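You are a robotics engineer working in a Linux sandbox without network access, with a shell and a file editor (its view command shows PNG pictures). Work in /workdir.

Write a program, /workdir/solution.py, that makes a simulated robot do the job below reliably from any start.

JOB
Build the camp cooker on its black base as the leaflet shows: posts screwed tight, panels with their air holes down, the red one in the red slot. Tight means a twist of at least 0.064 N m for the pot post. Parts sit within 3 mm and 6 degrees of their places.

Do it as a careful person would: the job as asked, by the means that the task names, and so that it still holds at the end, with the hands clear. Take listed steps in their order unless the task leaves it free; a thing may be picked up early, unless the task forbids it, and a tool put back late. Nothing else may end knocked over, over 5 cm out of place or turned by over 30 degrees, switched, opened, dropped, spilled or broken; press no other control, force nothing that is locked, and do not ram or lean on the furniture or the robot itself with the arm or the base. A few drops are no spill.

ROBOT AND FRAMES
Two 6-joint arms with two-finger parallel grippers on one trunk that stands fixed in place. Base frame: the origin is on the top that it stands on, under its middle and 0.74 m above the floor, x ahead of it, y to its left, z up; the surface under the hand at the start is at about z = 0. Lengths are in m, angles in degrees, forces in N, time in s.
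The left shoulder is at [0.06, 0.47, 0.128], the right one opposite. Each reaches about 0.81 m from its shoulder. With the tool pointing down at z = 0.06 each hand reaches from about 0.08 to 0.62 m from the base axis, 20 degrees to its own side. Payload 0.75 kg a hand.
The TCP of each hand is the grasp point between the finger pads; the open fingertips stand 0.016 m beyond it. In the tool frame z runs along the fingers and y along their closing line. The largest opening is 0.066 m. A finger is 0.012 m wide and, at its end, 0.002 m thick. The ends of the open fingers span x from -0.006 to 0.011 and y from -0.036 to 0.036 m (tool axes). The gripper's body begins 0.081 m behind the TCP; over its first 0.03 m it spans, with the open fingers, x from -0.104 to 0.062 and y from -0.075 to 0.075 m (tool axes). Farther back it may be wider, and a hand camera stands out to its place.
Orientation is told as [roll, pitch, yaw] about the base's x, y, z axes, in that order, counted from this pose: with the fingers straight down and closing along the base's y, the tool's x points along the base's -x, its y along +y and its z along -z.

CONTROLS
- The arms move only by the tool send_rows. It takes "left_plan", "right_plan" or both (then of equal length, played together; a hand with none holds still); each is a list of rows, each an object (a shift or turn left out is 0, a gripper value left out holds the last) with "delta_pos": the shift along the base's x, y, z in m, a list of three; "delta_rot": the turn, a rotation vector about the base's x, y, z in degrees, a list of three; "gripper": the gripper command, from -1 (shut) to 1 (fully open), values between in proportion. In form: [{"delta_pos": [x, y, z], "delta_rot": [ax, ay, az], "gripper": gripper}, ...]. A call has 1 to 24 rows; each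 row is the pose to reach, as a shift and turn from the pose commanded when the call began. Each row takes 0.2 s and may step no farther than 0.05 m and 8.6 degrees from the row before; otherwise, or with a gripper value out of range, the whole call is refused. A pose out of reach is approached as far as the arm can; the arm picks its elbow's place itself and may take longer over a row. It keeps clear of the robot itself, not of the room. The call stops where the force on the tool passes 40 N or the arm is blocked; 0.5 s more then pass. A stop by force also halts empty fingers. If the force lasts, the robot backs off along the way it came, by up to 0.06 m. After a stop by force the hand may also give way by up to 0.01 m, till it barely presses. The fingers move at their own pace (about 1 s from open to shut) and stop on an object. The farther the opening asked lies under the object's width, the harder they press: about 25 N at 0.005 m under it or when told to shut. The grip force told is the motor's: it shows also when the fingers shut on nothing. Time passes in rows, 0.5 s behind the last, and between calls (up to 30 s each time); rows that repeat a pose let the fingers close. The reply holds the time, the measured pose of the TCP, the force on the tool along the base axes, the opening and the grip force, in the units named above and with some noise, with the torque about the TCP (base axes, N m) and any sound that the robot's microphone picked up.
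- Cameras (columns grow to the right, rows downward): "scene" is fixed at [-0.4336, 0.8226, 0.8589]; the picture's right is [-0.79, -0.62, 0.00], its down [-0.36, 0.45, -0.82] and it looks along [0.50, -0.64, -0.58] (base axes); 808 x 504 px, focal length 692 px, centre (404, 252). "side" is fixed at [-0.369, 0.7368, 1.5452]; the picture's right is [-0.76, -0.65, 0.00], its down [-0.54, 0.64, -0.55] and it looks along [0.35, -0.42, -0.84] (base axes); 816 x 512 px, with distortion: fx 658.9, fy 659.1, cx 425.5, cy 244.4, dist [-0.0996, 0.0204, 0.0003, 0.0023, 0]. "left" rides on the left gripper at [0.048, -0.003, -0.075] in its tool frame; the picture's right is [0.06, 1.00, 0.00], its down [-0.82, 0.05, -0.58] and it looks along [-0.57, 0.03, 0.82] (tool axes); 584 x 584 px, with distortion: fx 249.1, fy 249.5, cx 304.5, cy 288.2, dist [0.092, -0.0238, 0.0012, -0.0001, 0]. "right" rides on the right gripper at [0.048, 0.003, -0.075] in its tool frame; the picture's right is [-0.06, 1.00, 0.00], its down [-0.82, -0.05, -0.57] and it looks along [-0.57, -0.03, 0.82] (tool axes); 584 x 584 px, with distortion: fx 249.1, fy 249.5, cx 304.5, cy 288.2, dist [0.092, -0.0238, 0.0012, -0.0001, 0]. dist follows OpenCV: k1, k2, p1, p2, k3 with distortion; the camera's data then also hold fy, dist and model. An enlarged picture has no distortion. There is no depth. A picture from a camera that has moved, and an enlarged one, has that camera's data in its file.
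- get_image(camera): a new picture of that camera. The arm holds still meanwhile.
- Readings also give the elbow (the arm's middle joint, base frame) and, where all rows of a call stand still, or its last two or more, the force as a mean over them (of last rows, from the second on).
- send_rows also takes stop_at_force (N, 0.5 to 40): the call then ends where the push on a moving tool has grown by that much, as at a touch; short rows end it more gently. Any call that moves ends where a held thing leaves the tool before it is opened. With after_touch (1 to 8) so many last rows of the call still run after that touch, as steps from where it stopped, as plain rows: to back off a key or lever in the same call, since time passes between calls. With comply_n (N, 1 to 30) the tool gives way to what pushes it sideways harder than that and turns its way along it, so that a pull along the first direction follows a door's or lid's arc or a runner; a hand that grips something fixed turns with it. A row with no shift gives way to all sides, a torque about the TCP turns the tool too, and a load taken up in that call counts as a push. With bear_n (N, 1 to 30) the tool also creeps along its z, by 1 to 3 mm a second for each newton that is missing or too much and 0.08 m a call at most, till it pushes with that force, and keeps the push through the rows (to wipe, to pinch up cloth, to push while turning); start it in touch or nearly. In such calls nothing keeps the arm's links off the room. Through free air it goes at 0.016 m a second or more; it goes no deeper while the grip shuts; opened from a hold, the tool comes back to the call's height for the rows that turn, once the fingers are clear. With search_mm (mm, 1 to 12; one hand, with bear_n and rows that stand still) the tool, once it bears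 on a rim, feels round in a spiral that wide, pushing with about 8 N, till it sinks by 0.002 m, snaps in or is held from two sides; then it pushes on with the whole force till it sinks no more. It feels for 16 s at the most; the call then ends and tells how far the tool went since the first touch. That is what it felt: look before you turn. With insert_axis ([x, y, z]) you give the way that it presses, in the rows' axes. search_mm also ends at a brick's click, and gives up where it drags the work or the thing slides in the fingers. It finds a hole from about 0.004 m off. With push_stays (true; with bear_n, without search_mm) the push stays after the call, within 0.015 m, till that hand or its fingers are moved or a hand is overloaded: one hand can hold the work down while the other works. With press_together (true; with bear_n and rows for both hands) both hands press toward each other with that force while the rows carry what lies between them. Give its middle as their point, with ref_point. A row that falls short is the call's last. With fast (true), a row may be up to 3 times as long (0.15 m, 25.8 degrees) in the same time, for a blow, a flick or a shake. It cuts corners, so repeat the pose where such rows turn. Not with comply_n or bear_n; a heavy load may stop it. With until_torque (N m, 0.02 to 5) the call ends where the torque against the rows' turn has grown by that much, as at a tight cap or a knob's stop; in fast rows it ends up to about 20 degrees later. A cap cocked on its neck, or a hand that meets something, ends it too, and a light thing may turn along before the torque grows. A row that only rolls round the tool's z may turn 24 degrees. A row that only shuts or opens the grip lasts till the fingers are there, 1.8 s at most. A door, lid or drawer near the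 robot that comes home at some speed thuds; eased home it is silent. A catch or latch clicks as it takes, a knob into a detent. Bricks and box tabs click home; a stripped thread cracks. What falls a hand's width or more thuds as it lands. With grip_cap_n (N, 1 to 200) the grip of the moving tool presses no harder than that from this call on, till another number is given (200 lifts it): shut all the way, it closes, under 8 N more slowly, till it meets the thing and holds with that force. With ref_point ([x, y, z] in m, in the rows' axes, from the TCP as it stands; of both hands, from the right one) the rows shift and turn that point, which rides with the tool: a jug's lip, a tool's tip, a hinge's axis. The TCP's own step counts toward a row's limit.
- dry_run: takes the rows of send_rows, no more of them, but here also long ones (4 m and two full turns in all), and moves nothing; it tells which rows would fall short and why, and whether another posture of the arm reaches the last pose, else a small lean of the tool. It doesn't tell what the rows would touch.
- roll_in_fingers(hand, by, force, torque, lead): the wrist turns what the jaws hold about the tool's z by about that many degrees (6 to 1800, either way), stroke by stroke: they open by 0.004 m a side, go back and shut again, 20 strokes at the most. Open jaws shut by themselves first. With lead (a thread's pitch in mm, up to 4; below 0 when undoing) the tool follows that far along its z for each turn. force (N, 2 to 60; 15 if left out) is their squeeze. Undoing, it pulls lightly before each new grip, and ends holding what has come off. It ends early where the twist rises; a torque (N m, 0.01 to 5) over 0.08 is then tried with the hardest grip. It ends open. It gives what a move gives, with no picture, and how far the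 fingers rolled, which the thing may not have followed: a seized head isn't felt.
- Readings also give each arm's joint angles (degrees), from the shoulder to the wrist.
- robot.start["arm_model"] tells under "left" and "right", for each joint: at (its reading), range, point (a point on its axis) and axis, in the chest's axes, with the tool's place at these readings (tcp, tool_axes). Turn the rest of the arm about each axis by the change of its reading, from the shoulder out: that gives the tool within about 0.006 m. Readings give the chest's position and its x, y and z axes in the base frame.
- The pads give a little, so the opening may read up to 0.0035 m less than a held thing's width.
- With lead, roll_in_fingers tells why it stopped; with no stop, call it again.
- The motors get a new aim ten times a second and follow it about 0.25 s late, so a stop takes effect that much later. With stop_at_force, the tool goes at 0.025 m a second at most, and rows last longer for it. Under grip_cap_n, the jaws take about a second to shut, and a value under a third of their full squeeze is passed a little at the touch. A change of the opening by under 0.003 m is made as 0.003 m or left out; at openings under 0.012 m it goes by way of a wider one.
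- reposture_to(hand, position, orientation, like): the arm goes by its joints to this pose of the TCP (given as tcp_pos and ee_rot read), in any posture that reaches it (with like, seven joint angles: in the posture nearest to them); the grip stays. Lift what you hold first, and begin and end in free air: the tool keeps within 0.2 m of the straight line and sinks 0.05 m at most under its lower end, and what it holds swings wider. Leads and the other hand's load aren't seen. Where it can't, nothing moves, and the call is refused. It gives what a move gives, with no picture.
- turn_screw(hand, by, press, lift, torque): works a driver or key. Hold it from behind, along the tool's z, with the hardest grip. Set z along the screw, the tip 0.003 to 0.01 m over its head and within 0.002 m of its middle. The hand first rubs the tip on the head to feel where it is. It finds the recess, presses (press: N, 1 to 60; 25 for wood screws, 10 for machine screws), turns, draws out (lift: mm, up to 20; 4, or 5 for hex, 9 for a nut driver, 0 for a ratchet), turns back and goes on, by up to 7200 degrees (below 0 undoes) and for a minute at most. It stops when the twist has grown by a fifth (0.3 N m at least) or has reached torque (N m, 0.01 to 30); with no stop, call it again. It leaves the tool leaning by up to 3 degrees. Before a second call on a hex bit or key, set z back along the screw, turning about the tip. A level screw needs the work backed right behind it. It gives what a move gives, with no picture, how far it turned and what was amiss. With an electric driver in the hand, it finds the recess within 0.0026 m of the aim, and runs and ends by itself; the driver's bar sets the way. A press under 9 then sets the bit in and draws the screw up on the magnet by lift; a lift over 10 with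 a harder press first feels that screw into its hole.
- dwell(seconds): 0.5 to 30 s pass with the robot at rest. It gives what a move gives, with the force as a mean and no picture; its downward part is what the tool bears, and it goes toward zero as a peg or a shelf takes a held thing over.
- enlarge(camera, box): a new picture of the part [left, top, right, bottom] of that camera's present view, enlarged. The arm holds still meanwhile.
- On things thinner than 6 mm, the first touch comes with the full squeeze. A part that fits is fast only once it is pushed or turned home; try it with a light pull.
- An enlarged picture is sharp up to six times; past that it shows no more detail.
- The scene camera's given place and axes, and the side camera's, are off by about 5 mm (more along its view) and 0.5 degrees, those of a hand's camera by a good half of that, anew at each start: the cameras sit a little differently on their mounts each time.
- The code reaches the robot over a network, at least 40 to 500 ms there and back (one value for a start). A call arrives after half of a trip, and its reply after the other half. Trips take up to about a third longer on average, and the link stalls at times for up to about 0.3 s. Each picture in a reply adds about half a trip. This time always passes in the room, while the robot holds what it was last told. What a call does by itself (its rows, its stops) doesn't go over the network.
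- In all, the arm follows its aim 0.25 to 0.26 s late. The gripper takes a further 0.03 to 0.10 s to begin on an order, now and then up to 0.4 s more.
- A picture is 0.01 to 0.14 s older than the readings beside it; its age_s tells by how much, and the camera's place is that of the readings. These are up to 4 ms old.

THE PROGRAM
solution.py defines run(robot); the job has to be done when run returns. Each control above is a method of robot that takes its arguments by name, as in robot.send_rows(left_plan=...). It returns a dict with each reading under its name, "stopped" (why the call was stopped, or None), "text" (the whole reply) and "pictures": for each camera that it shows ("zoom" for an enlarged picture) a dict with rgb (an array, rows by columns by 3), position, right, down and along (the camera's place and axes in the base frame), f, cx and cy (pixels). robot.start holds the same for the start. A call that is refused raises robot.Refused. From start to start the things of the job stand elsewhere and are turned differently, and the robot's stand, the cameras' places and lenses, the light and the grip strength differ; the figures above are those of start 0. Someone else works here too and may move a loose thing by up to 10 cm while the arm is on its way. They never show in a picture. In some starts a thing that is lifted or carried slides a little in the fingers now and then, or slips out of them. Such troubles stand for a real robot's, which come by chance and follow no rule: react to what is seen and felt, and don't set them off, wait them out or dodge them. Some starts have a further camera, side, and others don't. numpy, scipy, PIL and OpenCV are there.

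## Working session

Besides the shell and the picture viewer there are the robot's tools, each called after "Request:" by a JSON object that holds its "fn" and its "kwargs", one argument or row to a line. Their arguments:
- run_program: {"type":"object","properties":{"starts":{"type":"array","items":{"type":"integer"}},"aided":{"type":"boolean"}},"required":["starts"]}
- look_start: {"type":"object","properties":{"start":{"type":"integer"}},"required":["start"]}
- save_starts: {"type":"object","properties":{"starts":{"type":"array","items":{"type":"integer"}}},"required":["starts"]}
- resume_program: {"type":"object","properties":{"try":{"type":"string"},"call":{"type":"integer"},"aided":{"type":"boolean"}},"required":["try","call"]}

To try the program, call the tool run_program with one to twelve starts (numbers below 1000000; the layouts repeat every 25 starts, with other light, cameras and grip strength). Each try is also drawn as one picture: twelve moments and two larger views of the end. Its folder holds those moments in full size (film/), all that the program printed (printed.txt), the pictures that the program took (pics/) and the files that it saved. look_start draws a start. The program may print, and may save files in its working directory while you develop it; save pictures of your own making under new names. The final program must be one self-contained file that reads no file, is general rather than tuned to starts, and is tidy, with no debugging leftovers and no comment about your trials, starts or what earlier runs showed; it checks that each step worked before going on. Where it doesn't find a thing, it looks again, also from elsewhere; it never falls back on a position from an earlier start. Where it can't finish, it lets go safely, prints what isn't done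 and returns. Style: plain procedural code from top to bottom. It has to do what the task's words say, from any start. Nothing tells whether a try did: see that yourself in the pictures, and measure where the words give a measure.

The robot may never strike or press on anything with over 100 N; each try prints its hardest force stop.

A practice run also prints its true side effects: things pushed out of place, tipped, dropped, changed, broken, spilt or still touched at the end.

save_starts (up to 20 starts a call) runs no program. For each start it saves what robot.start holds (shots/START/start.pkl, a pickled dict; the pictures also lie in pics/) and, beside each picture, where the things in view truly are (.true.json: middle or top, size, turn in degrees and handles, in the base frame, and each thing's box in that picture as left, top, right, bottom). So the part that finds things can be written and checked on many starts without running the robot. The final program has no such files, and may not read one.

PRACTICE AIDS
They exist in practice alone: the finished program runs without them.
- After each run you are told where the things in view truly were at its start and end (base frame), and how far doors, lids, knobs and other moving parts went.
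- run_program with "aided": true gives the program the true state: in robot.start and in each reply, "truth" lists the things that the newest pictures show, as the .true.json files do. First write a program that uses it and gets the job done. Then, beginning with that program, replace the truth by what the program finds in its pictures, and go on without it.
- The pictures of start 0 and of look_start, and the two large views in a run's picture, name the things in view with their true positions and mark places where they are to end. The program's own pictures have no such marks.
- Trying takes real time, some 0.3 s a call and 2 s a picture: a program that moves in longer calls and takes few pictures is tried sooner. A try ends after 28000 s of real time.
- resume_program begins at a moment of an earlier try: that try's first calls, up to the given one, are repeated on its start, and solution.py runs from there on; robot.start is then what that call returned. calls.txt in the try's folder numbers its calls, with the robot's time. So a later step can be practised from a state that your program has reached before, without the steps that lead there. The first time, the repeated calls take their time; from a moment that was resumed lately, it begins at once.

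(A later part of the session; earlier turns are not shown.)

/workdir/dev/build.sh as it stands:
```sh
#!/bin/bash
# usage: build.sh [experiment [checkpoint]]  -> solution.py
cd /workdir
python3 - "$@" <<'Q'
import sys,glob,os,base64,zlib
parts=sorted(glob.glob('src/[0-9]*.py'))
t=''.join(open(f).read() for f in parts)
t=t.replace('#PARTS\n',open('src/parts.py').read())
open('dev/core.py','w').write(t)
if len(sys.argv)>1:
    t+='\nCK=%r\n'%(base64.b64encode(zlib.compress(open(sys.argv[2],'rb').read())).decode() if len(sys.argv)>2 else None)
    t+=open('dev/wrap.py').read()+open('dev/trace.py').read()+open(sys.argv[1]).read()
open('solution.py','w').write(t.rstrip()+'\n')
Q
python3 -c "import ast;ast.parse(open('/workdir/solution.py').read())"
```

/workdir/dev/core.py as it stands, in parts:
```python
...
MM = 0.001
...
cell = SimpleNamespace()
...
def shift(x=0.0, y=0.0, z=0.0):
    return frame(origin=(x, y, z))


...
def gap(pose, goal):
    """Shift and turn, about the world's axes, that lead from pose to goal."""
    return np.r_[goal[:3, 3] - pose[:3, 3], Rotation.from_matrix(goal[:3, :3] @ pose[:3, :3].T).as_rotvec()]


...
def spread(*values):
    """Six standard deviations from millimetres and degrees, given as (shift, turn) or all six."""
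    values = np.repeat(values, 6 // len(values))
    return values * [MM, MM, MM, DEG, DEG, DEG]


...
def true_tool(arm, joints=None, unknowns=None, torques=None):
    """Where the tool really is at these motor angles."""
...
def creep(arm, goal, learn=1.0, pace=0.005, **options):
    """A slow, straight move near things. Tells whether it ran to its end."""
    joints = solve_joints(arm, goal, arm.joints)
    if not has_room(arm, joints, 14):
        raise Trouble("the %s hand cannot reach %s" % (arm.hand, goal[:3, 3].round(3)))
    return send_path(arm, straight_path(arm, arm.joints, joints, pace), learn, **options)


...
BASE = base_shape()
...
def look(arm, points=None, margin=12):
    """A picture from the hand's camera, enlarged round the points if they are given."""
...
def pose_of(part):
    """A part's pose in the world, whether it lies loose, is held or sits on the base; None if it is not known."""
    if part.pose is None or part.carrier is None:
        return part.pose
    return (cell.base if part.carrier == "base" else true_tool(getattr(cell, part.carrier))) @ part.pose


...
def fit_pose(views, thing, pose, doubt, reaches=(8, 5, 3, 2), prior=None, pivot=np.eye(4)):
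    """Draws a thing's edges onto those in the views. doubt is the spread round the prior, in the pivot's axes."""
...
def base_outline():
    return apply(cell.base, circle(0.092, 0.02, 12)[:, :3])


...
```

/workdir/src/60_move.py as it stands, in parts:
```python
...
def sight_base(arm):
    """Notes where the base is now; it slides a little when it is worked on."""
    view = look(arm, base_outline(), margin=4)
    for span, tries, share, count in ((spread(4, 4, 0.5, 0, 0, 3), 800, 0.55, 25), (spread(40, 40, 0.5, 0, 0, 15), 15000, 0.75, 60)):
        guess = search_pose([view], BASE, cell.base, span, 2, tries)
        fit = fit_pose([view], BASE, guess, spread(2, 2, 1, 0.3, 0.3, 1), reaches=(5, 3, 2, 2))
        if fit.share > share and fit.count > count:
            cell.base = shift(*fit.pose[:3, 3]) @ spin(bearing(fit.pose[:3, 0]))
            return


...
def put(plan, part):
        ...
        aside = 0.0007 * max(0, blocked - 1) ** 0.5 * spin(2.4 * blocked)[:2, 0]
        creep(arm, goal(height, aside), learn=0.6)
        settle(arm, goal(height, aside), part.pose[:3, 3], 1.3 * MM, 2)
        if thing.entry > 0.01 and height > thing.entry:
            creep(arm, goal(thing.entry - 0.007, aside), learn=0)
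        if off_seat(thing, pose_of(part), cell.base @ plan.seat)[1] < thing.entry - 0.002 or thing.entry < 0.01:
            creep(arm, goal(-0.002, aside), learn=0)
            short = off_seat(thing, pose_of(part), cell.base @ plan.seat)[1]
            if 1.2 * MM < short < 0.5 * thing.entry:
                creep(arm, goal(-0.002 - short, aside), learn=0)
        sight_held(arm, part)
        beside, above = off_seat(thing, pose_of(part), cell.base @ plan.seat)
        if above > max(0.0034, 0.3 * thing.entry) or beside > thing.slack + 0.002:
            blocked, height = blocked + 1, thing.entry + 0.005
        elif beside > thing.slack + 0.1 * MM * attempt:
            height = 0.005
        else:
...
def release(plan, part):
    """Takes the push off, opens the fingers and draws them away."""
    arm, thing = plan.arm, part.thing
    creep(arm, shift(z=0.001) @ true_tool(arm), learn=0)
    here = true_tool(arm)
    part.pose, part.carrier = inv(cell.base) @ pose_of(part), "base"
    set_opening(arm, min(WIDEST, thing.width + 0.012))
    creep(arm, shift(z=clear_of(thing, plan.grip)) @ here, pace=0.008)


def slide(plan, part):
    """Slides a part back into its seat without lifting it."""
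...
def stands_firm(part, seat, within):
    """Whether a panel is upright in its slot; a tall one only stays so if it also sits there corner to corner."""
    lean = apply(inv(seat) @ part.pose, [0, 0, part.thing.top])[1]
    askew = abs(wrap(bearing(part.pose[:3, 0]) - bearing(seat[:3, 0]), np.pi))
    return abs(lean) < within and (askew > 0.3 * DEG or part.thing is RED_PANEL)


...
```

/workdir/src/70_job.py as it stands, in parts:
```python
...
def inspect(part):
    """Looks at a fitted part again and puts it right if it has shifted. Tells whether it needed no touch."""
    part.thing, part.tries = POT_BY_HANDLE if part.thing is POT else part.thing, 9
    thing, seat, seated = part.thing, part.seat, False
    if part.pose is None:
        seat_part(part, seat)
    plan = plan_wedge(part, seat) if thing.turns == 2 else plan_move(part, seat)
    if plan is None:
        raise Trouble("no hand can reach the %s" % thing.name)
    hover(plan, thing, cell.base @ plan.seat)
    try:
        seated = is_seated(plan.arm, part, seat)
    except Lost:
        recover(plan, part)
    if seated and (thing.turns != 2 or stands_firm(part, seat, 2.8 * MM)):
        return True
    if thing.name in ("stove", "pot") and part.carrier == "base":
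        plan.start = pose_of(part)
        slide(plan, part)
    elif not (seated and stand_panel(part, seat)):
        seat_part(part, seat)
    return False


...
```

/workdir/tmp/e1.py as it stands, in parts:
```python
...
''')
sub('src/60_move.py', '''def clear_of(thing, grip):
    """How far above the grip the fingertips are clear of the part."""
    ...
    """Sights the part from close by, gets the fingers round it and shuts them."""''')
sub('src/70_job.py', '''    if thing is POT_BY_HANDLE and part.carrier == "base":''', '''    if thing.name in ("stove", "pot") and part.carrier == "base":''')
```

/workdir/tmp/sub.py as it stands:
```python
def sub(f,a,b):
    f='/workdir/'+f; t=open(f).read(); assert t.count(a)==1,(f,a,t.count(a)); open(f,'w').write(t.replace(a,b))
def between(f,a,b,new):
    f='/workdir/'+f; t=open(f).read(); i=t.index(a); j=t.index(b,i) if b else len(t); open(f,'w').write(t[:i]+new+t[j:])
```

```bash
cd /workdir/tmp && cat > e43.py <<'E'
from sub import *
sub('src/70_job.py','''        plan.start = pose_of(part)
        slide(plan, part)''','''        plan.start = pose_of(part) if thing.turns == 1 else cell.base @ plan.seat
        slide(plan, part)''')
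sub('src/60_move.py','''    creep(arm, shift(z=0.001) @ true_tool(arm), learn=0)
    here = true_tool(arm)
''','''    seated = true_tool(arm)
    creep(arm, shift(z=0.001) @ seated, learn=0)
    risen = gap(seated, true_tool(arm))[2]
    if risen > 2.5 * MM:
        creep(arm, shift(z=0.001 - risen) @ seated, learn=0)
    here = true_tool(arm)
''')
sub('src/60_move.py','''            if 1.2 * MM < short < 0.5 * thing.entry:''','''            if 1.2 * MM < short < max(0.0034, 0.5 * thing.entry):''')
sub('src/60_move.py','''    view = look(arm, base_outline(), margin=4)
    for span''','''    view, doubt = look(arm, base_outline(), margin=4), spread(2, 2, 1, 0.3, 0.3, 1)
    near = fit_pose([view], BASE, cell.base, doubt, reaches=(5, 3, 2, 2))
    for span''')
sub('src/60_move.py','''        fit = fit_pose([view], BASE, guess, spread(2, 2, 1, 0.3, 0.3, 1), reaches=(5, 3, 2, 2))
''','''        fit = fit_pose([view], BASE, guess, doubt, reaches=(5, 3, 2, 2))
        fit = fit if fit.share > near.share + 0.1 else near
''')
E
python3 e43.py; cat basechk2.py; cat redchk.py; cat ../dev/x3.py; grep -n "## checkpoint" ../runs/042_start312/trace.txt | tail -8
```

```text
import sys,glob,os,time; sys.path.insert(0,'/workdir/dev')
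from off import *
D=spread(2, 2, 1, 0.3, 0.3, 1); tot=0
for p in sorted(sum([glob.glob(f'/workdir/runs/{r}_start*/log.pkl') for r in sys.argv[1:]],[])):
    run=p.split('/')[-2]; d=loadrun(run)
    B=[g for g in d['fits'] if g['thing']=='base' and np.allclose(g['doubt'],D) and len(g['views'])==1 and g['share']>0.55 and g['count']>25]
    for i,f in enumerate(B[:-1]):
        V=d['views'][f['views'][0]['id']]; tot+=1
        if V['base'] is None or f['share']>0.88 or norm((f['pose']-V['base'])[:2,3])<0.0008: continue
        v=loadview(run,f['views'][0]); g=fit_pose([v],BASE,V['base'],D,(5,3,2,2))
        if norm((g.pose-f['pose'])[:2,3])>0.0007:
            nx=[h for h in B[i+1:] if h['views'][0]['hand']==v.hand and h['share']>0.85][:1]
            e=lambda P: '%.1f'%(norm((P-nx[0]['pose'])[:2,3])*1e3) if nx else '?'
            print(run[-8:],f['n'],'searched %.2f/%d err %s | near %.2f/%d err %s'%(f['share'],f['count'],e(f['pose']),g.share,g.count,e(g.pose)),'next+',nx and nx[0]['n']-f['n'],'<<' if g.share>f['share']-0.1 else '')
    RUNS.clear()
print(tot)
import sys,glob,os,time; sys.path.insert(0,'/workdir/dev')
from off import *
for p in sorted(sum([glob.glob(f'/workdir/runs/{r}_start*/log.pkl') for r in sys.argv[1:]],[])):
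    run=p.split('/')[-2]; d=loadrun(run); seen={}
    for f in d['fits']:
        if f['thing'].endswith('panel') and len(f['views'])==1 and f['prior'] is not None and abs(f['pivot'][2,3]-0.005)<1e-6 and f['prior'][2,3]>0.015: seen.setdefault(f['views'][0]['id'],[]).append(f)
    out=[]
    for vid,G in seen.items():
        f=max(G,key=lambda g:g['share']); V=d['views'][vid]
        T=[t for t in V['truth'] or [] if 'windscreen' in t['name'] and norm((np.array(t['centre'])-f['pose'][:3,3])[:2])<0.025]
        if not T: continue
        est=tilt_of(f['pose'])/DEG
        if f['share']<0.9 or abs(est-T[0]['tilt'])>1.5: out.append(f"{f['thing'][0]}{f['n']}:sh{f['share']:.2f}/n{f['count']}/{est:.1f}vs{T[0]['tilt']}"+('!!' if abs(est-T[0]['tilt'])>1.5 else ''))
    print(run[-8:],len(seen),' '.join(out)); RUNS.clear()
ALL=list(STEPS); _attempt=attempt; _run=run
def attempt(name,action,*a):
    print('==',name,now())
    def act(*a):
        try: action(*a)
        except Exception as e: say('FAILED',name,now(),repr(e)); traceback.print_exc(file=TR); raise
    ok=_attempt(name,act,*a); k=[s[0] for s in ALL].index(name)+1 if name in [s[0] for s in ALL] else 0
    if ok and k==3 and any(p.pose is None for p in cell.parts): say('missing',[p.thing.name for p in cell.parts if p.pose is None])
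    if ok and k>=3: checkpoint('%02d'%k,step=k)
    if ok and k==len(ALL): say('finished',now())
    return ok
def body(robot):
    if CK:
        m=restore(robot); k=m['step'] if 'step' in m else min(m['k']+3,len(ALL)-1); STEPS[:]=ALL[k:]; globals()['start_up']=lambda robot: None
    _run(robot)
def run(robot): dev_run(robot,body)
247:## checkpoint 05 at call 108 clock 214.0
290:## checkpoint 06 at call 135 clock 253.2
343:## checkpoint 07 at call 177 clock 342.6
396:## checkpoint 08 at call 219 clock 424.3
462:## checkpoint 09 at call 271 clock 527.2
512:## checkpoint 10 at call 303 clock 585.1
545:## checkpoint 11 at call 323 clock 619.9
615:## checkpoint 12 at call 367 clock 693.1
```

```bash
cd /workdir && cat src/30_see.py
```

```text
# ---------------------------------------------------------------- shapes
# An edge sample is a row: point (3), direction (3), and which side is brighter (+1, -1, or 0 for either).


def line(start, end, count, bright=0):
    start, end = np.array(start, float), np.array(end, float)
    points = start + (end - start) * ((np.arange(count) + 0.5) / count)[:, None]
    return np.c_[points, np.tile(unit(end - start), (count, 1)), np.full(count, bright)]


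def circle(radius, z, count, centre=(0, 0), bright=0):
    a = 2 * np.pi * (np.arange(count) + 0.5) / count
    return np.c_[centre[0] + radius * np.cos(a), centre[1] + radius * np.sin(a), np.full(count, z),
                 -np.sin(a), np.cos(a), np.zeros(count), np.full(count, bright)]


def moved(pose, edges):
    return np.c_[apply(pose, edges[:, :3]), edges[:, 3:6] @ pose[:3, :3].T, edges[:, 6]]


def flanks(low, high, eye, count):
    """The two outline lines of a cone, given by (radius, z) at its ends, as seen from the eye."""
    radius_at_eye = low[0] + (high[0] - low[0]) * (eye[2] - low[1]) / (high[1] - low[1])
    cosine = radius_at_eye / (np.hypot(eye[0], eye[1]) + 1e-9)
    if abs(cosine) >= 0.97:
        return np.zeros((0, 7))
    angles = bearing(eye) + np.array([1, -1]) * np.arccos(cosine)
    return np.concatenate([line(*[(r * np.cos(a), r * np.sin(a), z) for r, z in (low, high)], count) for a in angles])


def behind_hull(planes, points, eye):
    """Which points a convex solid hides from the eye."""
    height, rate = points @ planes[:, :3].T + planes[:, 3], (eye - points) @ planes[:, :3].T
    crossing = -height / np.where(np.abs(rate) < 1e-12, 1e-12, rate)
    enters = np.where(rate < 0, crossing, 0).max(1)
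    leaves = np.where(rate >= 0, crossing, 1).min(1)
    return np.maximum(enters, 0.004) < leaves


def behind_lathe(profile, points, eye):
    """Which points a surface of revolution, given as (radius, z) corners, hides from the eye."""
    ray = eye - points
    hidden = np.zeros(len(points), bool)
    for (r0, z0), (r1, z1) in zip(profile[:-1], profile[1:]):
        if abs(z1 - z0) < 1e-9:
            t = (z0 - points[:, 2]) / (ray[:, 2] + 1e-12)
            radius = norm(points[:, :2] + t[:, None] * ray[:, :2], axis=1)
            hidden |= (t > 0.004) & (t < 1) & (radius > min(r0, r1)) & (radius < max(r0, r1))
            continue
        slope = (r1 - r0) / (z1 - z0)
        radius, growth = r0 + slope * (points[:, 2] - z0), slope * ray[:, 2]
        a = (ray[:, :2] ** 2).sum(1) - growth ** 2 + 1e-15
        b = (points[:, :2] * ray[:, :2]).sum(1) - radius * growth
        square = b * b - a * ((points[:, :2] ** 2).sum(1) - radius ** 2)
        for side in (1, -1):
            t = (-b + side * np.sqrt(np.abs(square))) / a
            z = points[:, 2] + t * ray[:, 2]
            hidden |= (square > 1e-13) & (t > 0.004) & (t < 1) & (z > min(z0, z1)) & (z < max(z0, z1))
    return hidden


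def shape(name, edges, profile=(), cones=(), hulls=(), handle=()):
    """A thing's marked edges, the cones and the round handle whose outlines show, and the solids that hide what lies behind."""
    edges, handle = np.concatenate(edges), np.reshape(handle, (-1, 3)) * MM
    return SimpleNamespace(name=name, edges=edges, handle=handle, points=np.r_[edges[:, :3], handle],
                           profile=np.array(profile) * MM, cones=np.array(cones) * MM,
                           hulls=[np.unique(ConvexHull(hull).equations.round(7), axis=0) for hull in hulls])


def hidden_by(thing, pose, points, eye):
    points, eye = apply(inv(pose), points), apply(inv(pose), eye)
    hidden = behind_lathe(thing.profile, points, eye)
    for planes in thing.hulls:
        hidden |= behind_hull(planes, points, eye)
    return hidden


def own_edges(thing, eye):
    """The edge samples of a thing that show from an eye given in the thing's frame."""
    outline = [flanks(low, high, eye, max(3, int((high[1] - low[1]) / 0.003))) for low, high in thing.cones]
    for a, b in zip(thing.handle, thing.handle[1:]):
        aside = HANDLE_RADIUS * unit(np.cross(b - a, eye - a))
        outline += [line(a + aside, b + aside, 4), line(a - aside, b - aside, 4)]
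    edges = np.concatenate([thing.edges] + outline)
    return edges[~hidden_by(thing, np.eye(4), edges[:, :3], eye)]


def finger_shape(side):
    """One finger, its pad at y = 0."""
    def at(*corners):
        return np.array(corners) * [MM, side * MM, MM]
    edges = [line(*at((7.5, 0.22, 16.63), (-1.0, 0.18, 16.59)), 10, -side),
             line(*at((8.29, 3.12, 16), (17.0, 21.3, -26.7)), 15, side),
             line(*at((-1.54, 0.18, 16.59), (-25.16, 6.82, -47.8)), 18, -side)]
    wedge = at((10.5, 0.6, 17.2), (-2.2, 0.6, 17.2), (10.5, 4, 17.2), (-2.2, 4, 17.2),
               (26, 5.5, -45), (-29, 6, -55), (22, 30, -42), (-29, 30, -55))
    root = at((29, 5.5, -45), (29, 38, -45), (36, 6, -56), (36, 38, -56), (-29, 6, -50), (-29, 38, -50),
              (25, 6, -80), (25, 60, -80), (-29, 6, -80), (-29, 60, -80))
    return shape("finger", edges, hulls=[wedge, root])


def base_shape():
    """The base, its red slot toward -x: the bright tops of the slots, the pan's seat and the studs."""
    edges = [circle(0.03400, 0.0149, 48, bright=-1), circle(0.03685, 0.0149, 48, bright=1)]
    for k in range(6):
        slot = [line((x, -0.037, 0.022), (x, 0.037, 0.022), 14, bright)
                for x, bright in ((0.07234, -1), (0.07463, 1), (0.08139, -1), (0.08362, 1))]
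        if k != 3:
            slot += [line((0.074, side * y, 0.022), (0.083, side * y, 0.022), 3, side * bright)
                     for y, bright in ((0.04057, 1), (0.04186, -1)) for side in (1, -1)]
        edges.append(moved(spin(k * 60 * DEG), np.concatenate(slot)))
    edges += [circle(0.002, 0.019, 8, spin(k * 120 * DEG)[:2, 0] * STUD_RADIUS, 1) for k in range(3)]
    return shape("base", edges)


HANDLE_RADIUS = 0.0028
STUD_RADIUS = 0.047
SLOT_RADIUS = 0.078
PLATE = 0.010
FINGERS = {side: finger_shape(side) for side in (1, -1)}
BASE = base_shape()

#PARTS

# ---------------------------------------------------------------- seeing


def pixels(view, points):
    """Picture coordinates of points given in the camera's frame."""
    depth = np.maximum(points[..., 2], 1e-3)
    x, y = points[..., 0] / depth, points[..., 1] / depth
    if view.dist is not None:
        k1, k2, p1, p2, k3 = view.dist
        r = np.minimum(x * x + y * y, 3.0)
        grow = 1 + r * (k1 + r * (k2 + r * k3))
        x, y = x * grow + 2 * p1 * x * y + p2 * (r + 2 * x * x), y * grow + p1 * (r + 2 * y * y) + 2 * p2 * x * y
    return np.stack([view.fx * x + view.cx, view.fy * y + view.cy], -1)


def in_picture(view, spots, margin=4):
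    return np.all((spots > margin) & (spots < np.array(view.image.shape[1::-1]) - 1 - margin), axis=-1)


def sample(image, spots, border=cv2.BORDER_CONSTANT):
    spots = np.clip(spots, -9999, 9999).astype(np.float32)
    return cv2.remap(image, spots[..., 0], spots[..., 1], cv2.INTER_LINEAR, borderMode=border)


def redness(view, points):
    colour = np.median(sample(view.image, pixels(view, apply(inv(view.camera), points))[None])[0], 0)
    return (colour[0] - colour[1]) / (colour[0] + 20)


def tool_in_picture(arm, picture):
    """The tool's reading at the time of a picture. The camera's place has offsets of its own, which are learnt on the way."""
    tool = reported_camera(picture) @ inv(arm.mount)
    slopes = np.c_[np.eye(3), tool[:3, :3]]
    arm.squares += slopes.T @ slopes
    arm.products += slopes.T @ gap(tool, reported_tool(cell.reading, arm.hand)).reshape(2, 3).T
    move, swing = (slopes @ np.linalg.solve(arm.squares, arm.products)).T
    return frame(turn(swing) @ tool[:3, :3], tool[:3, 3] + move)


def make_view(arm, picture):
    exact = solve_joints(arm, tool_in_picture(arm, picture), arm.joints, nominal=True)
    arm.joints = arm.joints if exact is None else exact
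    view = SimpleNamespace(
        arm=arm, joints=arm.joints.copy(), opening=arm.opening, slopes={},
        image=cv2.GaussianBlur(picture["rgb"].astype(np.float32), (0, 0), 0.7), dist=picture.get("dist"),
        fx=picture["f"], fy=picture.get("fy", picture["f"]), cx=picture["cx"] - 0.5, cy=picture["cy"] - 0.5)
    place_view(view)
    return view


def place_view(view):
    view.tool = true_tool(view.arm, view.joints)
    view.camera = view.tool @ true_mount(view.arm)


def look(arm, points=None, margin=12):
    """A picture from the hand's camera, enlarged round the points if they are given."""
    if points is not None:
        points = apply(inv(true_tool(arm) @ true_mount(arm)), points)
        spots = pixels(arm.lens, points)
        size = arm.lens.image.shape[0]
        low, high = np.clip(spots.min(0) - margin, 0, size), np.clip(spots.max(0) + margin, 0, size)
        half = max((high - low).max() / 2, size / 11, arm.lens.fx * 0.048 / norm(points.mean(0)))
        if half < 0.45 * size:
            centre = np.clip((low + high) / 2, half, size - half)
            box = np.r_[centre - half, centre + half].tolist()
            return make_view(arm, cell.robot.enlarge(camera=arm.hand, box=box)["pictures"]["zoom"])
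    return make_view(arm, cell.robot.get_image(camera=arm.hand)["pictures"][arm.hand])


def in_the_way(view, points, thing, pose):
    """Which world points on a thing at this pose are hidden by the fingers or by the other parts."""
    others = [(FINGERS[side], view.tool @ shift(y=side * view.opening / 2)) for side in (1, -1)]
    for part in cell.parts:
        place = pose_of(part)
        if place is not None and (part.thing is not thing or norm(place[:3, 3] - pose[:3, 3]) > 0.025):
            others.append((part.thing, place))
    hidden = np.zeros(len(points), bool)
    for other, place in others:
        hidden |= hidden_by(other, place, points, view.camera[:3, 3])
    return hidden


def pose_of(part):
    """A part's pose in the world, whether it lies loose, is held or sits on the base; None if it is not known."""
    if part.pose is None or part.carrier is None:
        return part.pose
    return (cell.base if part.carrier == "base" else true_tool(getattr(cell, part.carrier))) @ part.pose


def floor_under(point):
    return MAT + PLATE * (norm((point - cell.base[:3, 3])[:2]) < 0.095)


def showing(view, thing, pose):
    """The edge samples of a thing at this pose that the view should show."""
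    edges = own_edges(thing, apply(inv(pose), view.camera[:3, 3]))
    points = apply(pose, edges[:, :3])
    seen = in_picture(view, pixels(view, apply(inv(view.camera), points)))
    if thing.name != "finger":
        seen &= ~in_the_way(view, points, thing, pose)
    if thing.name.endswith("panel") and tilt_of(pose) < 30 * DEG:
        seen &= points[:, 2] > floor_under(pose[:3, 3]) + 0.013
    return edges[seen]


def handle_blues(views, pose):
    """How blue the views are where the handle of the pot at this pose should show clear of the pot."""
    loop, blues = POT.handle[1:-1], []
    points = apply(pose, np.linspace(loop[:-1], loop[1:], 4).reshape(-1, 3))
    for view in views:
        eye, spots = view.camera[:3, 3], pixels(view, apply(inv(view.camera), points))
        covered = in_the_way(view, points, POT, pose) | hidden_by(POT, pose, 3 * points - 2 * eye, eye)
        red, _, blue = sample(view.image, spots[None])[0].T
        blues.append(((blue - red) / (blue + red + 20))[in_picture(view, spots) & ~covered])
    return np.concatenate(blues)


def edge_spots(view, poses, edges):
    """Places and normals in the picture of edge samples, for one pose or a stack of poses."""
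    to_camera = inv(view.camera) @ poses
    axes = np.swapaxes(to_camera[..., :3, :3], -1, -2)
    points = edges[:, :3] @ axes + to_camera[..., None, :3, 3]
    spots = pixels(view, points)
    along = unit(pixels(view, points + 1e-4 * edges[:, 3:6] @ axes) - spots)
    return spots, np.stack([along[..., 1], -along[..., 0]], -1)


def nearest_edges(view, spots, normals, bright, reach):
    """How far along each normal the picture has an edge; NaN where it has none."""
    steps = np.arange(-reach - 1, reach + 1.01, 0.5)
    across = spots[:, None] + steps[:, None] * normals[:, None]
    along = (normals[:, ::-1] * [-1.5, 1.5])[:, None]
    profile = sum(sample(view.image, across + k * along, cv2.BORDER_REPLICATE) for k in (-1, 0, 1)) / 3
    change, steps = profile[:, 2:] - profile[:, :-2], steps[1:-1]
    strength = np.sqrt((change ** 2).mean(2)) * (bright[:, None] * change.mean(2) >= 0)
    before, here, after = strength[:, :-2], strength[:, 1:-1], strength[:, 2:]
    merit = ((here >= after) & (here > before) & (here > 2.5)) * np.sqrt(here) * np.exp(-1.4 * (steps[1:-1] / reach) ** 2)
    best = np.arange(len(spots)), merit.argmax(1)
    refined = 0.25 * (before[best] - after[best]) / np.minimum(before[best] - 2 * here[best] + after[best], -1e-6)
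    return np.where(merit[best] > 0, steps[1:-1][best[1]] + refined, np.nan)


def fit_pose(views, thing, pose, doubt, reaches=(8, 5, 3, 2), prior=None, pivot=np.eye(4)):
    """Draws a thing's edges onto those in the views. doubt is the spread round the prior, in the pivot's axes."""
    anchor, back = (pose if prior is None else prior) @ pivot, inv(pivot)
    x, information = untwist(inv(anchor) @ pose @ pivot), np.diag(doubt ** -2.0)
    misses, expected = np.zeros(0), 0
    for reach in reaches:
        pose, matches, expected = anchor @ twist(x) @ back, [], 0
        for view in views:
            edges = showing(view, thing, pose)
            expected += len(edges)
            if len(edges):
                spots, normals = edge_spots(view, pose, edges)
                offsets = nearest_edges(view, spots, normals, edges[:, 6], reach)
                found = np.isfinite(offsets)
                matches.append((view, edges[found, :3], (spots + offsets[:, None] * normals)[found], normals[found]))
        if sum(len(match[1]) for match in matches) < 6:
            return SimpleNamespace(pose=pose, share=0.0, count=0, covariance=np.diag(doubt ** 2))

        def errors(y):
            trial = anchor @ twist(y) @ back
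            return np.concatenate([((pixels(view, apply(inv(view.camera) @ trial, points)) - goals) * normals).sum(1)
                                   for view, points, goals, normals in matches])
        misses, slopes = jacobian(errors, x)
        step = np.zeros(6)
        for scale in np.geomspace(reach, max(0.5, reach / 6), 6):
            weights = 1 / (1 + ((misses + slopes @ step) / scale) ** 2) ** 2
            information = slopes.T @ (slopes * weights[:, None]) + np.diag(doubt ** -2.0)
            step = -np.linalg.solve(information, slopes.T @ (weights * misses) + x / doubt ** 2)
        x, misses = x + step, misses + slopes @ step
    count = int((np.abs(misses) < 0.6 * reaches[-1]).sum())
    return SimpleNamespace(pose=anchor @ twist(x) @ back, share=count / expected, count=count, covariance=inv(information))


def slope_map(view, blur):
    """Per pixel, the colour slope of the channel that changes most, levelled off toward length one."""
    if blur not in view.slopes:
        image = cv2.GaussianBlur(view.image, (0, 0), blur)
        dx, dy = cv2.Sobel(image, cv2.CV_32F, 1, 0) * blur / 8, cv2.Sobel(image, cv2.CV_32F, 0, 1) * blur / 8
        channel = (dx * dx + dy * dy).argmax(2)[..., None]
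        slope = np.dstack([np.take_along_axis(d, channel, 2) for d in (dx, dy)])
        view.slopes[blur] = slope / (norm(slope, axis=2, keepdims=True) + 5)
    return view.slopes[blur]


def agreement(view, poses, edges, blur):
    """For each of a stack of poses, how well the picture's slopes cross the edges (0 to 1)."""
    spots, normals = edge_spots(view, poses, edges)
    slopes = sample(slope_map(view, blur), spots)
    crossing = (slopes * normals).sum(-1)
    either = np.abs(crossing) - np.abs((slopes * normals[..., ::-1] * [1, -1]).sum(-1))
    return np.where(edges[:, 6] == 0, either, crossing * edges[:, 6]).mean(-1)


def search_pose(views, thing, pose, span, blur=1.5, tries=2000, pivot=np.eye(4)):
    """The pose within the span, in the pivot's axes, whose edges agree best with the views."""
    shown = [(view, showing(view, thing, pose)) for view in views]
    shown = [(view, moved(inv(pivot), edges[::len(edges) // 130 + 1])) for view, edges in shown if len(edges)]
    trials = np.r_[np.zeros((1, 6)), dice.uniform(-1, 1, (tries, 6)) * span]
    for scatter in (0.2, 0.12, 0.07, 0.04, 0.02, 0.0):
        poses = np.tile(np.eye(4), (len(trials), 1, 1))
        poses[:, :3, :3], poses[:, :3, 3] = Rotation.from_rotvec(trials[:, 3:]).as_matrix(), trials[:, :3]
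        merit = sum((len(edges) * agreement(view, pose @ pivot @ poses, edges, blur) for view, edges in shown),
                    np.zeros(len(trials)))
        best = trials[np.argsort(-merit, kind="stable")[:15]]
        trials = np.r_[best, np.repeat(best, 30, 0) + dice.normal(size=(450, 6)) * span * scatter]
    return pose @ pivot @ twist(best[0]) @ inv(pivot)
```

```bash
cd /workdir/tmp && cat > e44.py <<'E'
from sub import *
sub('src/60_move.py','''    return abs(lean) < within and (askew''','''    return abs(lean) < min(within, 0.05 * part.thing.top) and (askew''')
E
python3 e44.py; cd /workdir; dev/build.sh dev/x3.py runs/042_start312/ck_12.pkl; sed -n 612,660p runs/042_start312/trace.txt | cut -c1-200; cat tmp/ends.py | head -40
```

```text
 seated True c367 t693
   TRUTH cover [1.0 2.0 0.1] yaw 154.0 tilt 0 base [0.335, -0.057, 0.02] -90.0 panels []
   off_seat beside 1.8 above 0.1 tilt 0.7
## checkpoint 12 at call 367 clock 693.1
== checking the stove c367 t693
   grip   c368 t696 66 -> 66.0 0.2N
      fit219 c370 v[121] base share 0.99 n 324 at [337.17 -53.25   8.94] tilt 0.0 d [ 0.11 -0.11  0.06  0.02 -0.04 -0.  ]
      fit220 c371 v[122] stove share 0.91 n 67 at [339.11 -50.73  21.07] tilt 0.7 d [-0.43  0.3  -1.37  0.17  0.98  0.01]
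   off_seat beside 2.8 above -0.3 tilt 0.7
      fit221 c374 v[123] base share 0.97 n 309 at [337.16 -53.19   8.92] tilt 0.1 d [ 0.23  0.24 -0.54 -0.01  0.11  0.14]
      fit222 c375 v[122, 124] stove share 0.74 n 130 at [339.23 -49.41  21.48] tilt 2.5 d [-0.13  0.6  -1.07  0.71  0.45  0.02]
      fit223 c375 v[122, 124] stove share 0.77 n 135 at [339.24 -49.39  21.49] tilt 2.5 d [-0.18  0.59 -1.51  0.56  0.47  0.02]
      fit224 c375 v[122, 124] stove share 0.75 n 132 at [339.24 -49.39  21.48] tilt 2.5 d [-0.    0.37 -1.08  0.21  0.2   0.01]
      fit225 c375 v[122, 124] stove share 0.76 n 134 at [339.24 -49.38  21.48] tilt 2.5 d [-0.25  0.68 -1.93  0.72  0.78  0.04]
      fit226 c375 v[122, 124] stove share 0.74 n 130 at [339.23 -49.39  21.48] tilt 2.5 d [-0.16  0.54 -0.77  0.65  0.53  0.02]
      fit227 c375 v[122, 124] stove share 0.74 n 130 at [339.24 -49.39  21.49] tilt 2.5 d [ 0.67  0.51 -1.01  0.45 -0.8  -0.03]
      fit228 c375 v[122, 124] stove share 0.74 n 131 at [339.23 -49.4   21.48] tilt 2.5 d [-0.18  0.29 -0.21  0.42  0.49  0.02]
   off_seat beside 2.7 above 0.1 tilt 2.5
 seated False c375 t708
   TRUTH stove [1.0 2.0 0.1] yaw 0.0 tilt 0 base [0.335, -0.057, 0.02] -90.0 panels []
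 slide stove c375 t708 right cost 22.2 lean 18
   grip   c376 t712 66 -> 66.0 0.1N
      fit229 c378 v[125] stove share 0.82 n 61 at [340.16 -51.26  21.34] tilt 1.2 d [-0.08 -0.86 -0.34 -1.56  0.17 -0.03]
   creep  c379 t719 off [-0.6 0.2 -0.7 -0.2 0.3 -0.1] z 52.1 F [-0.5 -0.8 1.6]
   settle c379 t719 off [-0.6 0.2 -0.7 -0.2 0.3 -0.1] z 52.1 F [-0.5 -0.8 1.6]
   grip   c380 t721 0 -> 56.5 9.4N
   creep  c382 t729 off [9.0 -6.0 5.8 -0.0 -0.8 0.4] z 57.3 F [1.9 -2.6 2.2]
   settle c385 t732 off [9.2 -6.2 4.0 -0.3 -0.7 -0.9] z 55.5 F [12.0 -6.9 19.2]
 release c385 t732
   creep  c386 t733 off [0.1 0.1 -1.2 -0.1 0.0 -0.2] z 55.3 F [6.5 -9.1 11.4]
   grip   c387 t735 66 -> 64.9 0.0N
   creep  c388 t738 off [-29.1 16.3 -19.0 -0.8 2.6 1.6] z 78.2 F [0.5 0.2 -1.9]
   grip   c389 t740 26 -> 47.3 9.8N
      fit230 c391 v[126] base share 0.09 n 26 at [340.27 -53.38   8.25] tilt 0.0 d [-0.38  0.77 -0.22 -0.02  0.04  0.34]
      fit231 c391 v[126] base share 0.67 n 168 at [330.16 -71.55   7.73] tilt 0.1 d [-0.58  0.06 -0.78 -0.05 -0.03  0.13]
      fit232 c392 v[127] cover share 0.24 n 14 at [335.26 -47.05  61.32] tilt 2.0 d [ 0.41  0.27 -1.22 -0.47 -0.17 -0.02]
      fit233 c392 v[127] cover share 0.14 n 9 at [335.88 -52.19  66.12] tilt 3.6 d [-1.04  0.26  1.    1.71  1.03  0.05]
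      fit234 c392 v[127] cover share 0.26 n 10 at [335.32 -47.42  61.38] tilt 2.6 d [-0.68 -0.03  0.6  -0.84  0.23 -0.04]
      fit235 c392 v[127] cover share 0.19 n 12 at [336.97 -46.79  72.81] tilt 2.9 d [-0.03  0.57  1.25  2.9   0.23 -0.14]
      fit236 c392 v[127] cover share 0.17 n 11 at [333.48 -47.51  63.89] tilt 0.3 d [-0.43  0.16 -0.12 -0.66  0.84 -0.01]
      fit237 c392 v[127] cover share 0.26 n 16 at [341.44 -56.97  76.37] tilt 0.6 d [-0.31 -0.86  0.46 -3.4  -1.8  -0.  ]
      fit238 c392 v[127] cover share 0.19 n 12 at [333.18 -47.67  66.06] tilt 1.8 d [-0.48  0.11  1.54  0.81 -0.49  0.02]
   [393 send_rows] stopped in row 23 (right hand): the held thing left the tool; the commanded pose is now the measured one []
 RECOVER cover c393 t752 Lost('a part slipped out of the right hand') open 27.5
   grip   c394 t753 44 -> 43.6 0.1N
      fit239 c398 v[128] cover share 0.13 n 7 at [315.31 -57.19  61.09] tilt 6.8 d [ 0.71 -0.28  0.37 -0.44  3.69 -0.43]
      fit240 c398 v[128] cover share 0.17 n 10 at [321.77 -55.63  61.27] tilt 7.8 d [ 1.14  0.25 -2.46  0.23  0.67 -0.07]
      fit241 c398 v[128] cover share 0.09 n 5 at [320.55 -55.48  60.98] tilt 7.5 d [ 1.18  0.51  0.11  1.06  0.56 -0.02]
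      fit242 c398 v[128] cover share 0.16 n 10 at [323.68 -54.25  64.83] tilt 28.7 d [-0.35  0.29  1.52  0.47 -0.36  0.24]
import sys,re,glob; sys.path.insert(0,'/workdir/dev')
from off import *
N={'priming pan':'pan','red can stove':'stove','copper filler cover':'cover','pot ring':'ring','blue brew pot':'pot','blue brew lid':'lid'}
for f in sorted(glob.glob(f'/workdir/runs/{sys.argv[1]}_start*/trace.txt')):
    run=f.split('/')[-2]; d=loadrun(run); t=open(f,errors='ignore').read(); out=[]
    V=list(d['views'].values()); last=V[-1]
    # base centre from the mean of all things fixed to it
    for name,n in N.items():
        m=re.search(r'\n== '+n+r' c(\d+).*?checkpoint \d+ at call (\d+)',t,re.S)
        if not m: continue
        c=int(m.group(2)); v=[v for v in V if v['call']>c][:1]
        if not v: continue
        v=v[0]; P=[p for k,p in v['parts'] if k==n][0]; me=apply(inv(v['base'])@P,[0,0,THING(n).top])[:2]*1e3
        w=[w for w in V if w['call']<=c and w['truth'] and any(x['name']==name for x in w['truth']) and any(x['name']=='cooker base' for x in w['truth'])][-1]
        T=w['truth']; b=[x for x in T if x['name']=='cooker base'][0]; x=[x for x in T if x['name']==name][0]
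        tr=(np.array(x['centre'])-b['centre'])[:2]*1e3
        if n=='pot': tr-=14.5*np.array([np.cos(x['yaw']*DEG),np.sin(x['yaw']*DEG)])
        rel=re.findall(r'off_seat beside (\S+)[^\n]*\n release',m.group(0))
        out.append(f'{n} {"/".join(rel)} me({me[0]:.1f},{me[1]:.1f}) tr({tr[0]:.0f},{tr[1]:.0f})')
    print(run[-3:],' | '.join(out))
```

Request:
{"fn": "resume_program", "kwargs": {
  "try": "runs/042_start312",
  "call": 367,
  "aided": true
}}

```text
start 312: the program ran to its end; ended at 1587 s after 575 calls; force stops 0; side effects: none; picture: runs/043_start312/film.png
truly, at the start (base frame, m): priming pan middle [0.176, -0.087, 0.015], turned 71.0 degrees; red can stove middle [0.43, -0.22, 0.032], turned -90.0 degrees; copper filler cover middle [0.353, -0.252, 0.018], turned -146.0 degrees; pot ring middle [0.209, -0.368, 0.02], turned -67.0 degrees; blue brew pot middle [0.41, -0.36, 0.044], turned -90.0 degrees; blue brew lid middle [0.258, 0.373, 0.023], turned 156.0 degrees; low windscreen panel middle [0.4, 0.1, 0.032], turned 0.0 degrees; tall windscreen panel middle [0.4, 0.147, 0.052], turned 0.0 degrees; tall windscreen panel middle [0.4, 0.192, 0.052], turned 0.0 degrees; tall windscreen panel middle [0.4, 0.237, 0.052], turned 0.0 degrees; tall windscreen panel middle [0.4, 0.282, 0.052], turned 0.0 degrees; tall windscreen panel middle [0.4, 0.327, 0.052], turned 0.0 degrees; pot post middle [0.265, 0.095, 0.051], turned -90.0 degrees; pot post middle [0.265, 0.15, 0.051], turned -90.0 degrees; pot post middle [0.265, 0.205, 0.051], turned -90.0 degrees; cooker base middle [0.335, -0.055, 0.02], turned -90.0 degrees
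truly, at the end (base frame, m): priming pan middle [0.335, -0.056, 0.027], turned 166.0 degrees; red can stove middle [0.336, -0.054, 0.044], turned 0.0 degrees; copper filler cover middle [0.336, -0.055, 0.07], turned 154.0 degrees; pot ring middle [0.335, -0.057, 0.1], turned 30.0 degrees; blue brew pot middle [0.335, -0.069, 0.128], turned -90.0 degrees; blue brew lid middle [0.336, -0.055, 0.171], turned -98.0 degrees; low windscreen panel middle [0.257, -0.057, 0.042], turned 91.0 degrees; tall windscreen panel middle [0.374, -0.124, 0.062], turned -150.0 degrees; tall windscreen panel middle [0.296, -0.124, 0.062], turned -30.0 degrees; tall windscreen panel middle [0.413, -0.057, 0.062], turned -90.0 degrees; tall windscreen panel middle [0.373, 0.011, 0.062], turned -30.0 degrees; tall windscreen panel middle [0.296, 0.011, 0.062], turned -150.0 degrees; pot post middle [0.311, -0.097, 0.061], turned -120.0 degrees; pot post middle [0.382, -0.057, 0.061], turned -76.0 degrees; pot post middle [0.311, -0.016, 0.061], turned -120.0 degrees; cooker base middle [0.335, -0.057, 0.02], turned -90.0 degrees
 RECOVER ring c378 t714 Lost('the ring is not where it was') open 18.0
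 look_for ring c386 t734 [214.0 -365.5 8.8]
   found [282.4 -353.5 9.0] tilt 2
finished c939 t1579
```

```bash
cd /workdir && grep -n "^==\|seated\|TRUTH\| slide\|RECOVER" runs/043_start312/trace.txt | cut -c1-170 | head -90
```

```text
1:== checking the stove c367 t694
7: seated True c371 t700
8:   TRUTH stove [1.0 2.0 0.1] yaw 0.0 tilt 0 base [0.335, -0.057, 0.02] -90.0 panels []
14: seated True c375 t706
15:   TRUTH cover [1.0 2.0 0.1] yaw 154.0 tilt 0 base [0.335, -0.057, 0.02] -90.0 panels []
17:== ring c375 t706
28: RECOVER ring c378 t714 Lost('the ring is not where it was') open 18.0
88: seated True c415 t787
89:   TRUTH ring [-1.0 0.0 0.0] yaw 30.0 tilt 0 base [0.335, -0.057, 0.02] -90.0 panels []
92:== tall panel at -60 degrees c415 t787
121: seated True c437 t826
122:   TRUTH tall panel [1.0 -3.5 -0.5] yaw -150.0 tilt 6 base [0.335, -0.057, 0.02] -90.0 panels [6]
157: seated True c461 t866
158:   TRUTH tall panel [1.0 -1.5 0.5] yaw -150.0 tilt 4 base [0.335, -0.057, 0.02] -90.0 panels [4]
200: seated True c497 t906
201:   TRUTH tall panel [-0.0 0.5 0.5] yaw -150.0 tilt 0 base [0.335, -0.057, 0.02] -90.0 panels [0]
206:== tall panel at -120 degrees c497 t906
238: seated True c521 t942
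239:   TRUTH tall panel [-2.0 -3.5 -0.5] yaw -30.0 tilt 6 base [0.335, -0.057, 0.02] -90.0 panels [0, 6]
287: seated True c559 t987
288:   TRUTH tall panel [-0.0 0.5 0.5] yaw -30.0 tilt 0 base [0.335, -0.057, 0.02] -90.0 panels [0, 0]
293:== tall panel at 0 degrees c559 t987
326: seated True c586 t1029
327:   TRUTH tall panel [-5.0 1.0 -0.5] yaw -90.0 tilt 6 base [0.335, -0.057, 0.02] -90.0 panels [0, 0, 6]
368: seated True c617 t1069
369:   TRUTH tall panel [-0.0 0.0 0.5] yaw -90.0 tilt 0 base [0.335, -0.057, 0.02] -90.0 panels [0, 0, 0]
374:== tall panel at 60 degrees c617 t1069
406: seated True c639 t1104
407:   TRUTH tall panel [-3.0 -3.5 -0.5] yaw -30.0 tilt 6 base [0.335, -0.057, 0.02] -90.0 panels [0, 0, 0, 6]
434: seated True c657 t1126
435:   TRUTH tall panel [-1.0 0.5 0.5] yaw -30.0 tilt 0 base [0.335, -0.057, 0.02] -90.0 panels [0, 0, 0, 0]
440:== tall panel at 120 degrees c657 t1126
472: seated True c680 t1164
473:   TRUTH tall panel [2.0 -2.5 -0.5] yaw -150.0 tilt 6 base [0.335, -0.057, 0.02] -90.0 panels [0, 0, 0, 0, 6]
500: seated True c698 t1184
501:   TRUTH tall panel [-0.0 0.5 0.5] yaw -150.0 tilt 0 base [0.335, -0.057, 0.02] -90.0 panels [0, 0, 0, 0, 0]
506:== red panel c698 t1184
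555: seated True c728 t1230
556:   TRUTH red panel [-2.0 -0.0 0.5] yaw 90.0 tilt 5 base [0.335, -0.057, 0.02] -90.0 panels [5, 0, 0, 0, 0, 0]
604: seated True c764 t1278
605:   TRUTH red panel [-0.0 -0.0 0.5] yaw 91.0 tilt 0 base [0.335, -0.057, 0.02] -90.0 panels [0, 0, 0, 0, 0, 0]
610:== standing the panels upright c764 t1278
617: seated True c768 t1284
618:   TRUTH tall panel [-0.0 0.0 0.5] yaw -90.0 tilt 0 base [0.335, -0.057, 0.02] -90.0 panels [0, 0, 0, 0, 0, 0]
626: seated True c773 t1294
627:   TRUTH tall panel [-0.0 0.5 0.5] yaw -30.0 tilt 0 base [0.335, -0.057, 0.02] -90.0 panels [0, 0, 0, 0, 0, 0]
635: seated True c778 t1305
636:   TRUTH tall panel [-1.0 0.5 0.5] yaw -30.0 tilt 0 base [0.335, -0.057, 0.02] -90.0 panels [0, 0, 0, 0, 0, 0]
644: seated True c783 t1316
645:   TRUTH tall panel [-0.0 0.5 0.5] yaw -150.0 tilt 0 base [0.335, -0.057, 0.02] -90.0 panels [0, 0, 0, 0, 0, 0]
653: seated True c789 t1329
654:   TRUTH tall panel [-0.0 0.5 0.5] yaw -150.0 tilt 0 base [0.335, -0.057, 0.02] -90.0 panels [0, 0, 0, 0, 0, 0]
662: seated True c793 t1338
663:   TRUTH red panel [-0.0 -0.0 0.5] yaw 91.0 tilt 0 base [0.335, -0.057, 0.02] -90.0 panels [0, 0, 0, 0, 0, 0]
666:== pot c793 t1338
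718: seated True c826 t1383
719:   TRUTH pot [0.0 -13.0 0.0] yaw -90.0 tilt 0 base [0.335, -0.057, 0.02] -90.0 panels [0, 0, 0, 0, 0, 0]
722:== lid c826 t1383
756: seated False c853 t1433
757:   TRUTH lid [-3.0 2.0 0.2] yaw -99.0 tilt 0 base [0.335, -0.057, 0.02] -90.0 panels [0, 0, 0, 0, 0, 0]
808: seated False c884 t1476
809:   TRUTH lid [0.0 3.0 0.2] yaw -97.0 tilt 0 base [0.335, -0.057, 0.02] -90.0 panels [0, 0, 0, 0, 0, 0]
841: seated True c902 t1501
842:   TRUTH lid [1.0 2.0 0.2] yaw -98.0 tilt 0 base [0.335, -0.057, 0.02] -90.0 panels [0, 0, 0, 0, 0, 0]
845:== the last check c902 t1501
851: seated True c906 t1506
852:   TRUTH pot [0.0 -12.0 0.0] yaw -90.0 tilt 0 base [0.335, -0.057, 0.02] -90.0 panels [0, 0, 0, 0, 0, 0]
858: seated True c910 t1512
859:   TRUTH lid [1.0 2.0 0.2] yaw -98.0 tilt 0 base [0.335, -0.057, 0.02] -90.0 panels [0, 0, 0, 0, 0, 0]
866: seated True c914 t1519
867:   TRUTH tall panel [-0.0 0.0 0.5] yaw -90.0 tilt 0 base [0.335, -0.057, 0.02] -90.0 panels [0, 0, 0, 0, 0, 0]
875: seated True c919 t1531
876:   TRUTH tall panel [-0.0 0.5 0.5] yaw -30.0 tilt 0 base [0.335, -0.057, 0.02] -90.0 panels [0, 0, 0, 0, 0, 0]
884: seated True c924 t1544
885:   TRUTH tall panel [-1.0 0.5 0.5] yaw -30.0 tilt 0 base [0.335, -0.057, 0.02] -90.0 panels [0, 0, 0, 0, 0, 0]
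893: seated True c929 t1558
894:   TRUTH tall panel [-0.0 0.5 0.5] yaw -150.0 tilt 0 base [0.335, -0.057, 0.02] -90.0 panels [0, 0, 0, 0, 0, 0]
902: seated True c933 t1566
903:   TRUTH tall panel [-0.0 0.5 0.5] yaw -150.0 tilt 0 base [0.335, -0.057, 0.02] -90.0 panels [0, 0, 0, 0, 0, 0]
911: seated True c939 t1579
912:   TRUTH red panel [-0.0 -0.0 0.5] yaw 91.0 tilt 0 base [0.335, -0.057, 0.02] -90.0 panels [0, 0, 0, 0, 0, 0]
916:== drawing the hand back c939 t1579
917:== drawing the hand back c941 t1586
```

```bash
cd /workdir && for f in runs/0[2-4]*/trace.txt; do if grep -q " slide pot\| slide stove" $f; then echo "## $f"; grep -a -n "slide pot\|slide stove\|TRUTH pot\|TRUTH stove" $f | cut -c1-75 | tail -6; fi; done 2>/dev/null | tail -70; sed -n 1,8p runs/043_start312/trace.txt | cut -c1-150; sed -n 845,860p runs/043_start312/trace.txt | cut -c1-150
```

```text
## runs/036_start149/trace.txt
14:   TRUTH pot [-2.0 -16.0 0.0] yaw -98.0 tilt 0 base [0.336, -0.055, 0.02
15: slide pot c833 t1500 right cost 9.7 lean 20
86:   TRUTH pot [1.0 -16.0 0.0] yaw -90.0 tilt 0 base [0.336, -0.055, 0.02]
## runs/037_start201/trace.txt
1333: slide pot c867 t1481 right cost 9.3 lean 20
1445:   TRUTH pot [-1.0 -19.0 0.0] yaw -92.0 tilt 0 base [0.334, -0.056, 0.
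1446: slide pot c955 t1638 right cost 9.4 lean 20
1621:   TRUTH pot [-7.2 -12.9 0.0] yaw -98.0 tilt 0 base [0.334, -0.055, 0.
1622: slide pot c1090 t1838 right cost 9.4 lean 20
1717:   TRUTH pot [-0.3 -15.0 0.0] yaw -90.0 tilt 0 base [0.334, -0.055, 0.
## runs/038_start209/trace.txt
169:   TRUTH pot [-6.0 -24.0 6.0] yaw -92.0 tilt 9 base [0.335, -0.057, 0.0
170: slide pot c874 t1527 right cost 7.1 lean 10
221:   TRUTH pot [-1.0 -15.0 0.0] yaw -91.0 tilt 0 base [0.335, -0.057, 0.0
## runs/041_start301/trace.txt
1226:   TRUTH pot [1.0 -14.0 0.0] yaw -91.0 tilt 0 base [0.335, -0.055, 0.0
1345:   TRUTH pot [0.0 -8.0 0.0] yaw -104.0 tilt 0 base [0.335, -0.055, 0.0
1346: slide pot c893 t1720 right cost 8.8 lean 20
1420:   TRUTH pot [3.0 -15.0 0.0] yaw -91.0 tilt 0 base [0.335, -0.055, 0.0
1421: slide pot c950 t1854 right cost 9.1 lean 20
1493:   TRUTH pot [-1.0 -14.0 0.0] yaw -90.0 tilt 0 base [0.335, -0.055, 0.
## runs/042_start312/trace.txt
543:   TRUTH stove [0.0 1.0 0.1] yaw -1.0 tilt 0 base [0.335, -0.057, 0.02]
631:   TRUTH stove [1.0 2.0 0.1] yaw 0.0 tilt 0 base [0.335, -0.057, 0.02] 
632: slide stove c375 t708 right cost 22.2 lean 18
== checking the stove c367 t694
   grip   c368 t696 66 -> 66.0 0.0N
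      fit1 c370 v[121] base share 0.99 n 325 at [337.38 -53.16   9.11] tilt 0.0 d [ 0.08  0.15  0.24  0.02 -0.02 -0.03]
      fit2 c370 v[121] base share 0.99 n 325 at [337.38 -53.16   9.11] tilt 0.0 d [ 0.13 -0.    0.15  0.02 -0.02 -0.04]
      fit3 c371 v[122] stove share 0.89 n 66 at [339.2  -50.56  20.98] tilt 0.9 d [-0.33  0.39 -1.4   0.28  0.84  0.01]
   off_seat beside 2.7 above -0.5 tilt 0.9
 seated True c371 t700
   TRUTH stove [1.0 2.0 0.1] yaw 0.0 tilt 0 base [0.335, -0.057, 0.02] -90.0 panels []
== the last check c902 t1501
   grip   c903 t1503 24 -> 24.0 0.1N
      fit323 c905 v[302] base share 0.92 n 130 at [337.34 -53.29   8.81] tilt 0.1 d [-0.08 -0.1  -0.04 -0.05  0.03  0.01]
      fit324 c905 v[302] base share 0.92 n 130 at [337.35 -53.29   8.81] tilt 0.1 d [ 0.19  0.3  -0.11 -0.05  0.03 -0.18]
      fit325 c906 v[303] pot share 0.84 n 81 at [337.41 -51.61  92.87] tilt 0.8 d [ 0.02 -0.97  1.23 -2.04 -0.1  -0.12]
   off_seat beside 1.0 above 0.1 tilt 0.8
 seated True c906 t1506
   TRUTH pot [0.0 -12.0 0.0] yaw -90.0 tilt 0 base [0.335, -0.057, 0.02] -90.0 panels [0, 0, 0, 0, 0, 0]
   grip   c907 t1509 36 -> 36.1 0.0N
      fit326 c909 v[304] base share 0.89 n 68 at [337.35 -53.13   8.83] tilt 0.0 d [ 0.    0.16  0.03  0.01  0.01 -0.02]
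      fit327 c909 v[304] base share 0.89 n 68 at [337.35 -53.13   8.84] tilt 0.0 d [-0.05  0.04  0.08  0.01  0.01 -0.04]
      fit328 c910 v[305] lid share 0.93 n 118 at [338.27 -51.68 154.99] tilt 0.1 d [ 0.09 -0.08  0.12  0.01 -0.46 -0.  ]
   off_seat beside 1.7 above -0.6 tilt 0.1
 seated True c910 t1512
   TRUTH lid [1.0 2.0 0.2] yaw -98.0 tilt 0 base [0.335, -0.057, 0.02] -90.0 panels [0, 0, 0, 0, 0, 0]
 plan_wedge c910 t1512 right cost 11.1 pad [-20.0 0.0 83.0] axis [28.5 11.0] room [8.4 9.5]
```

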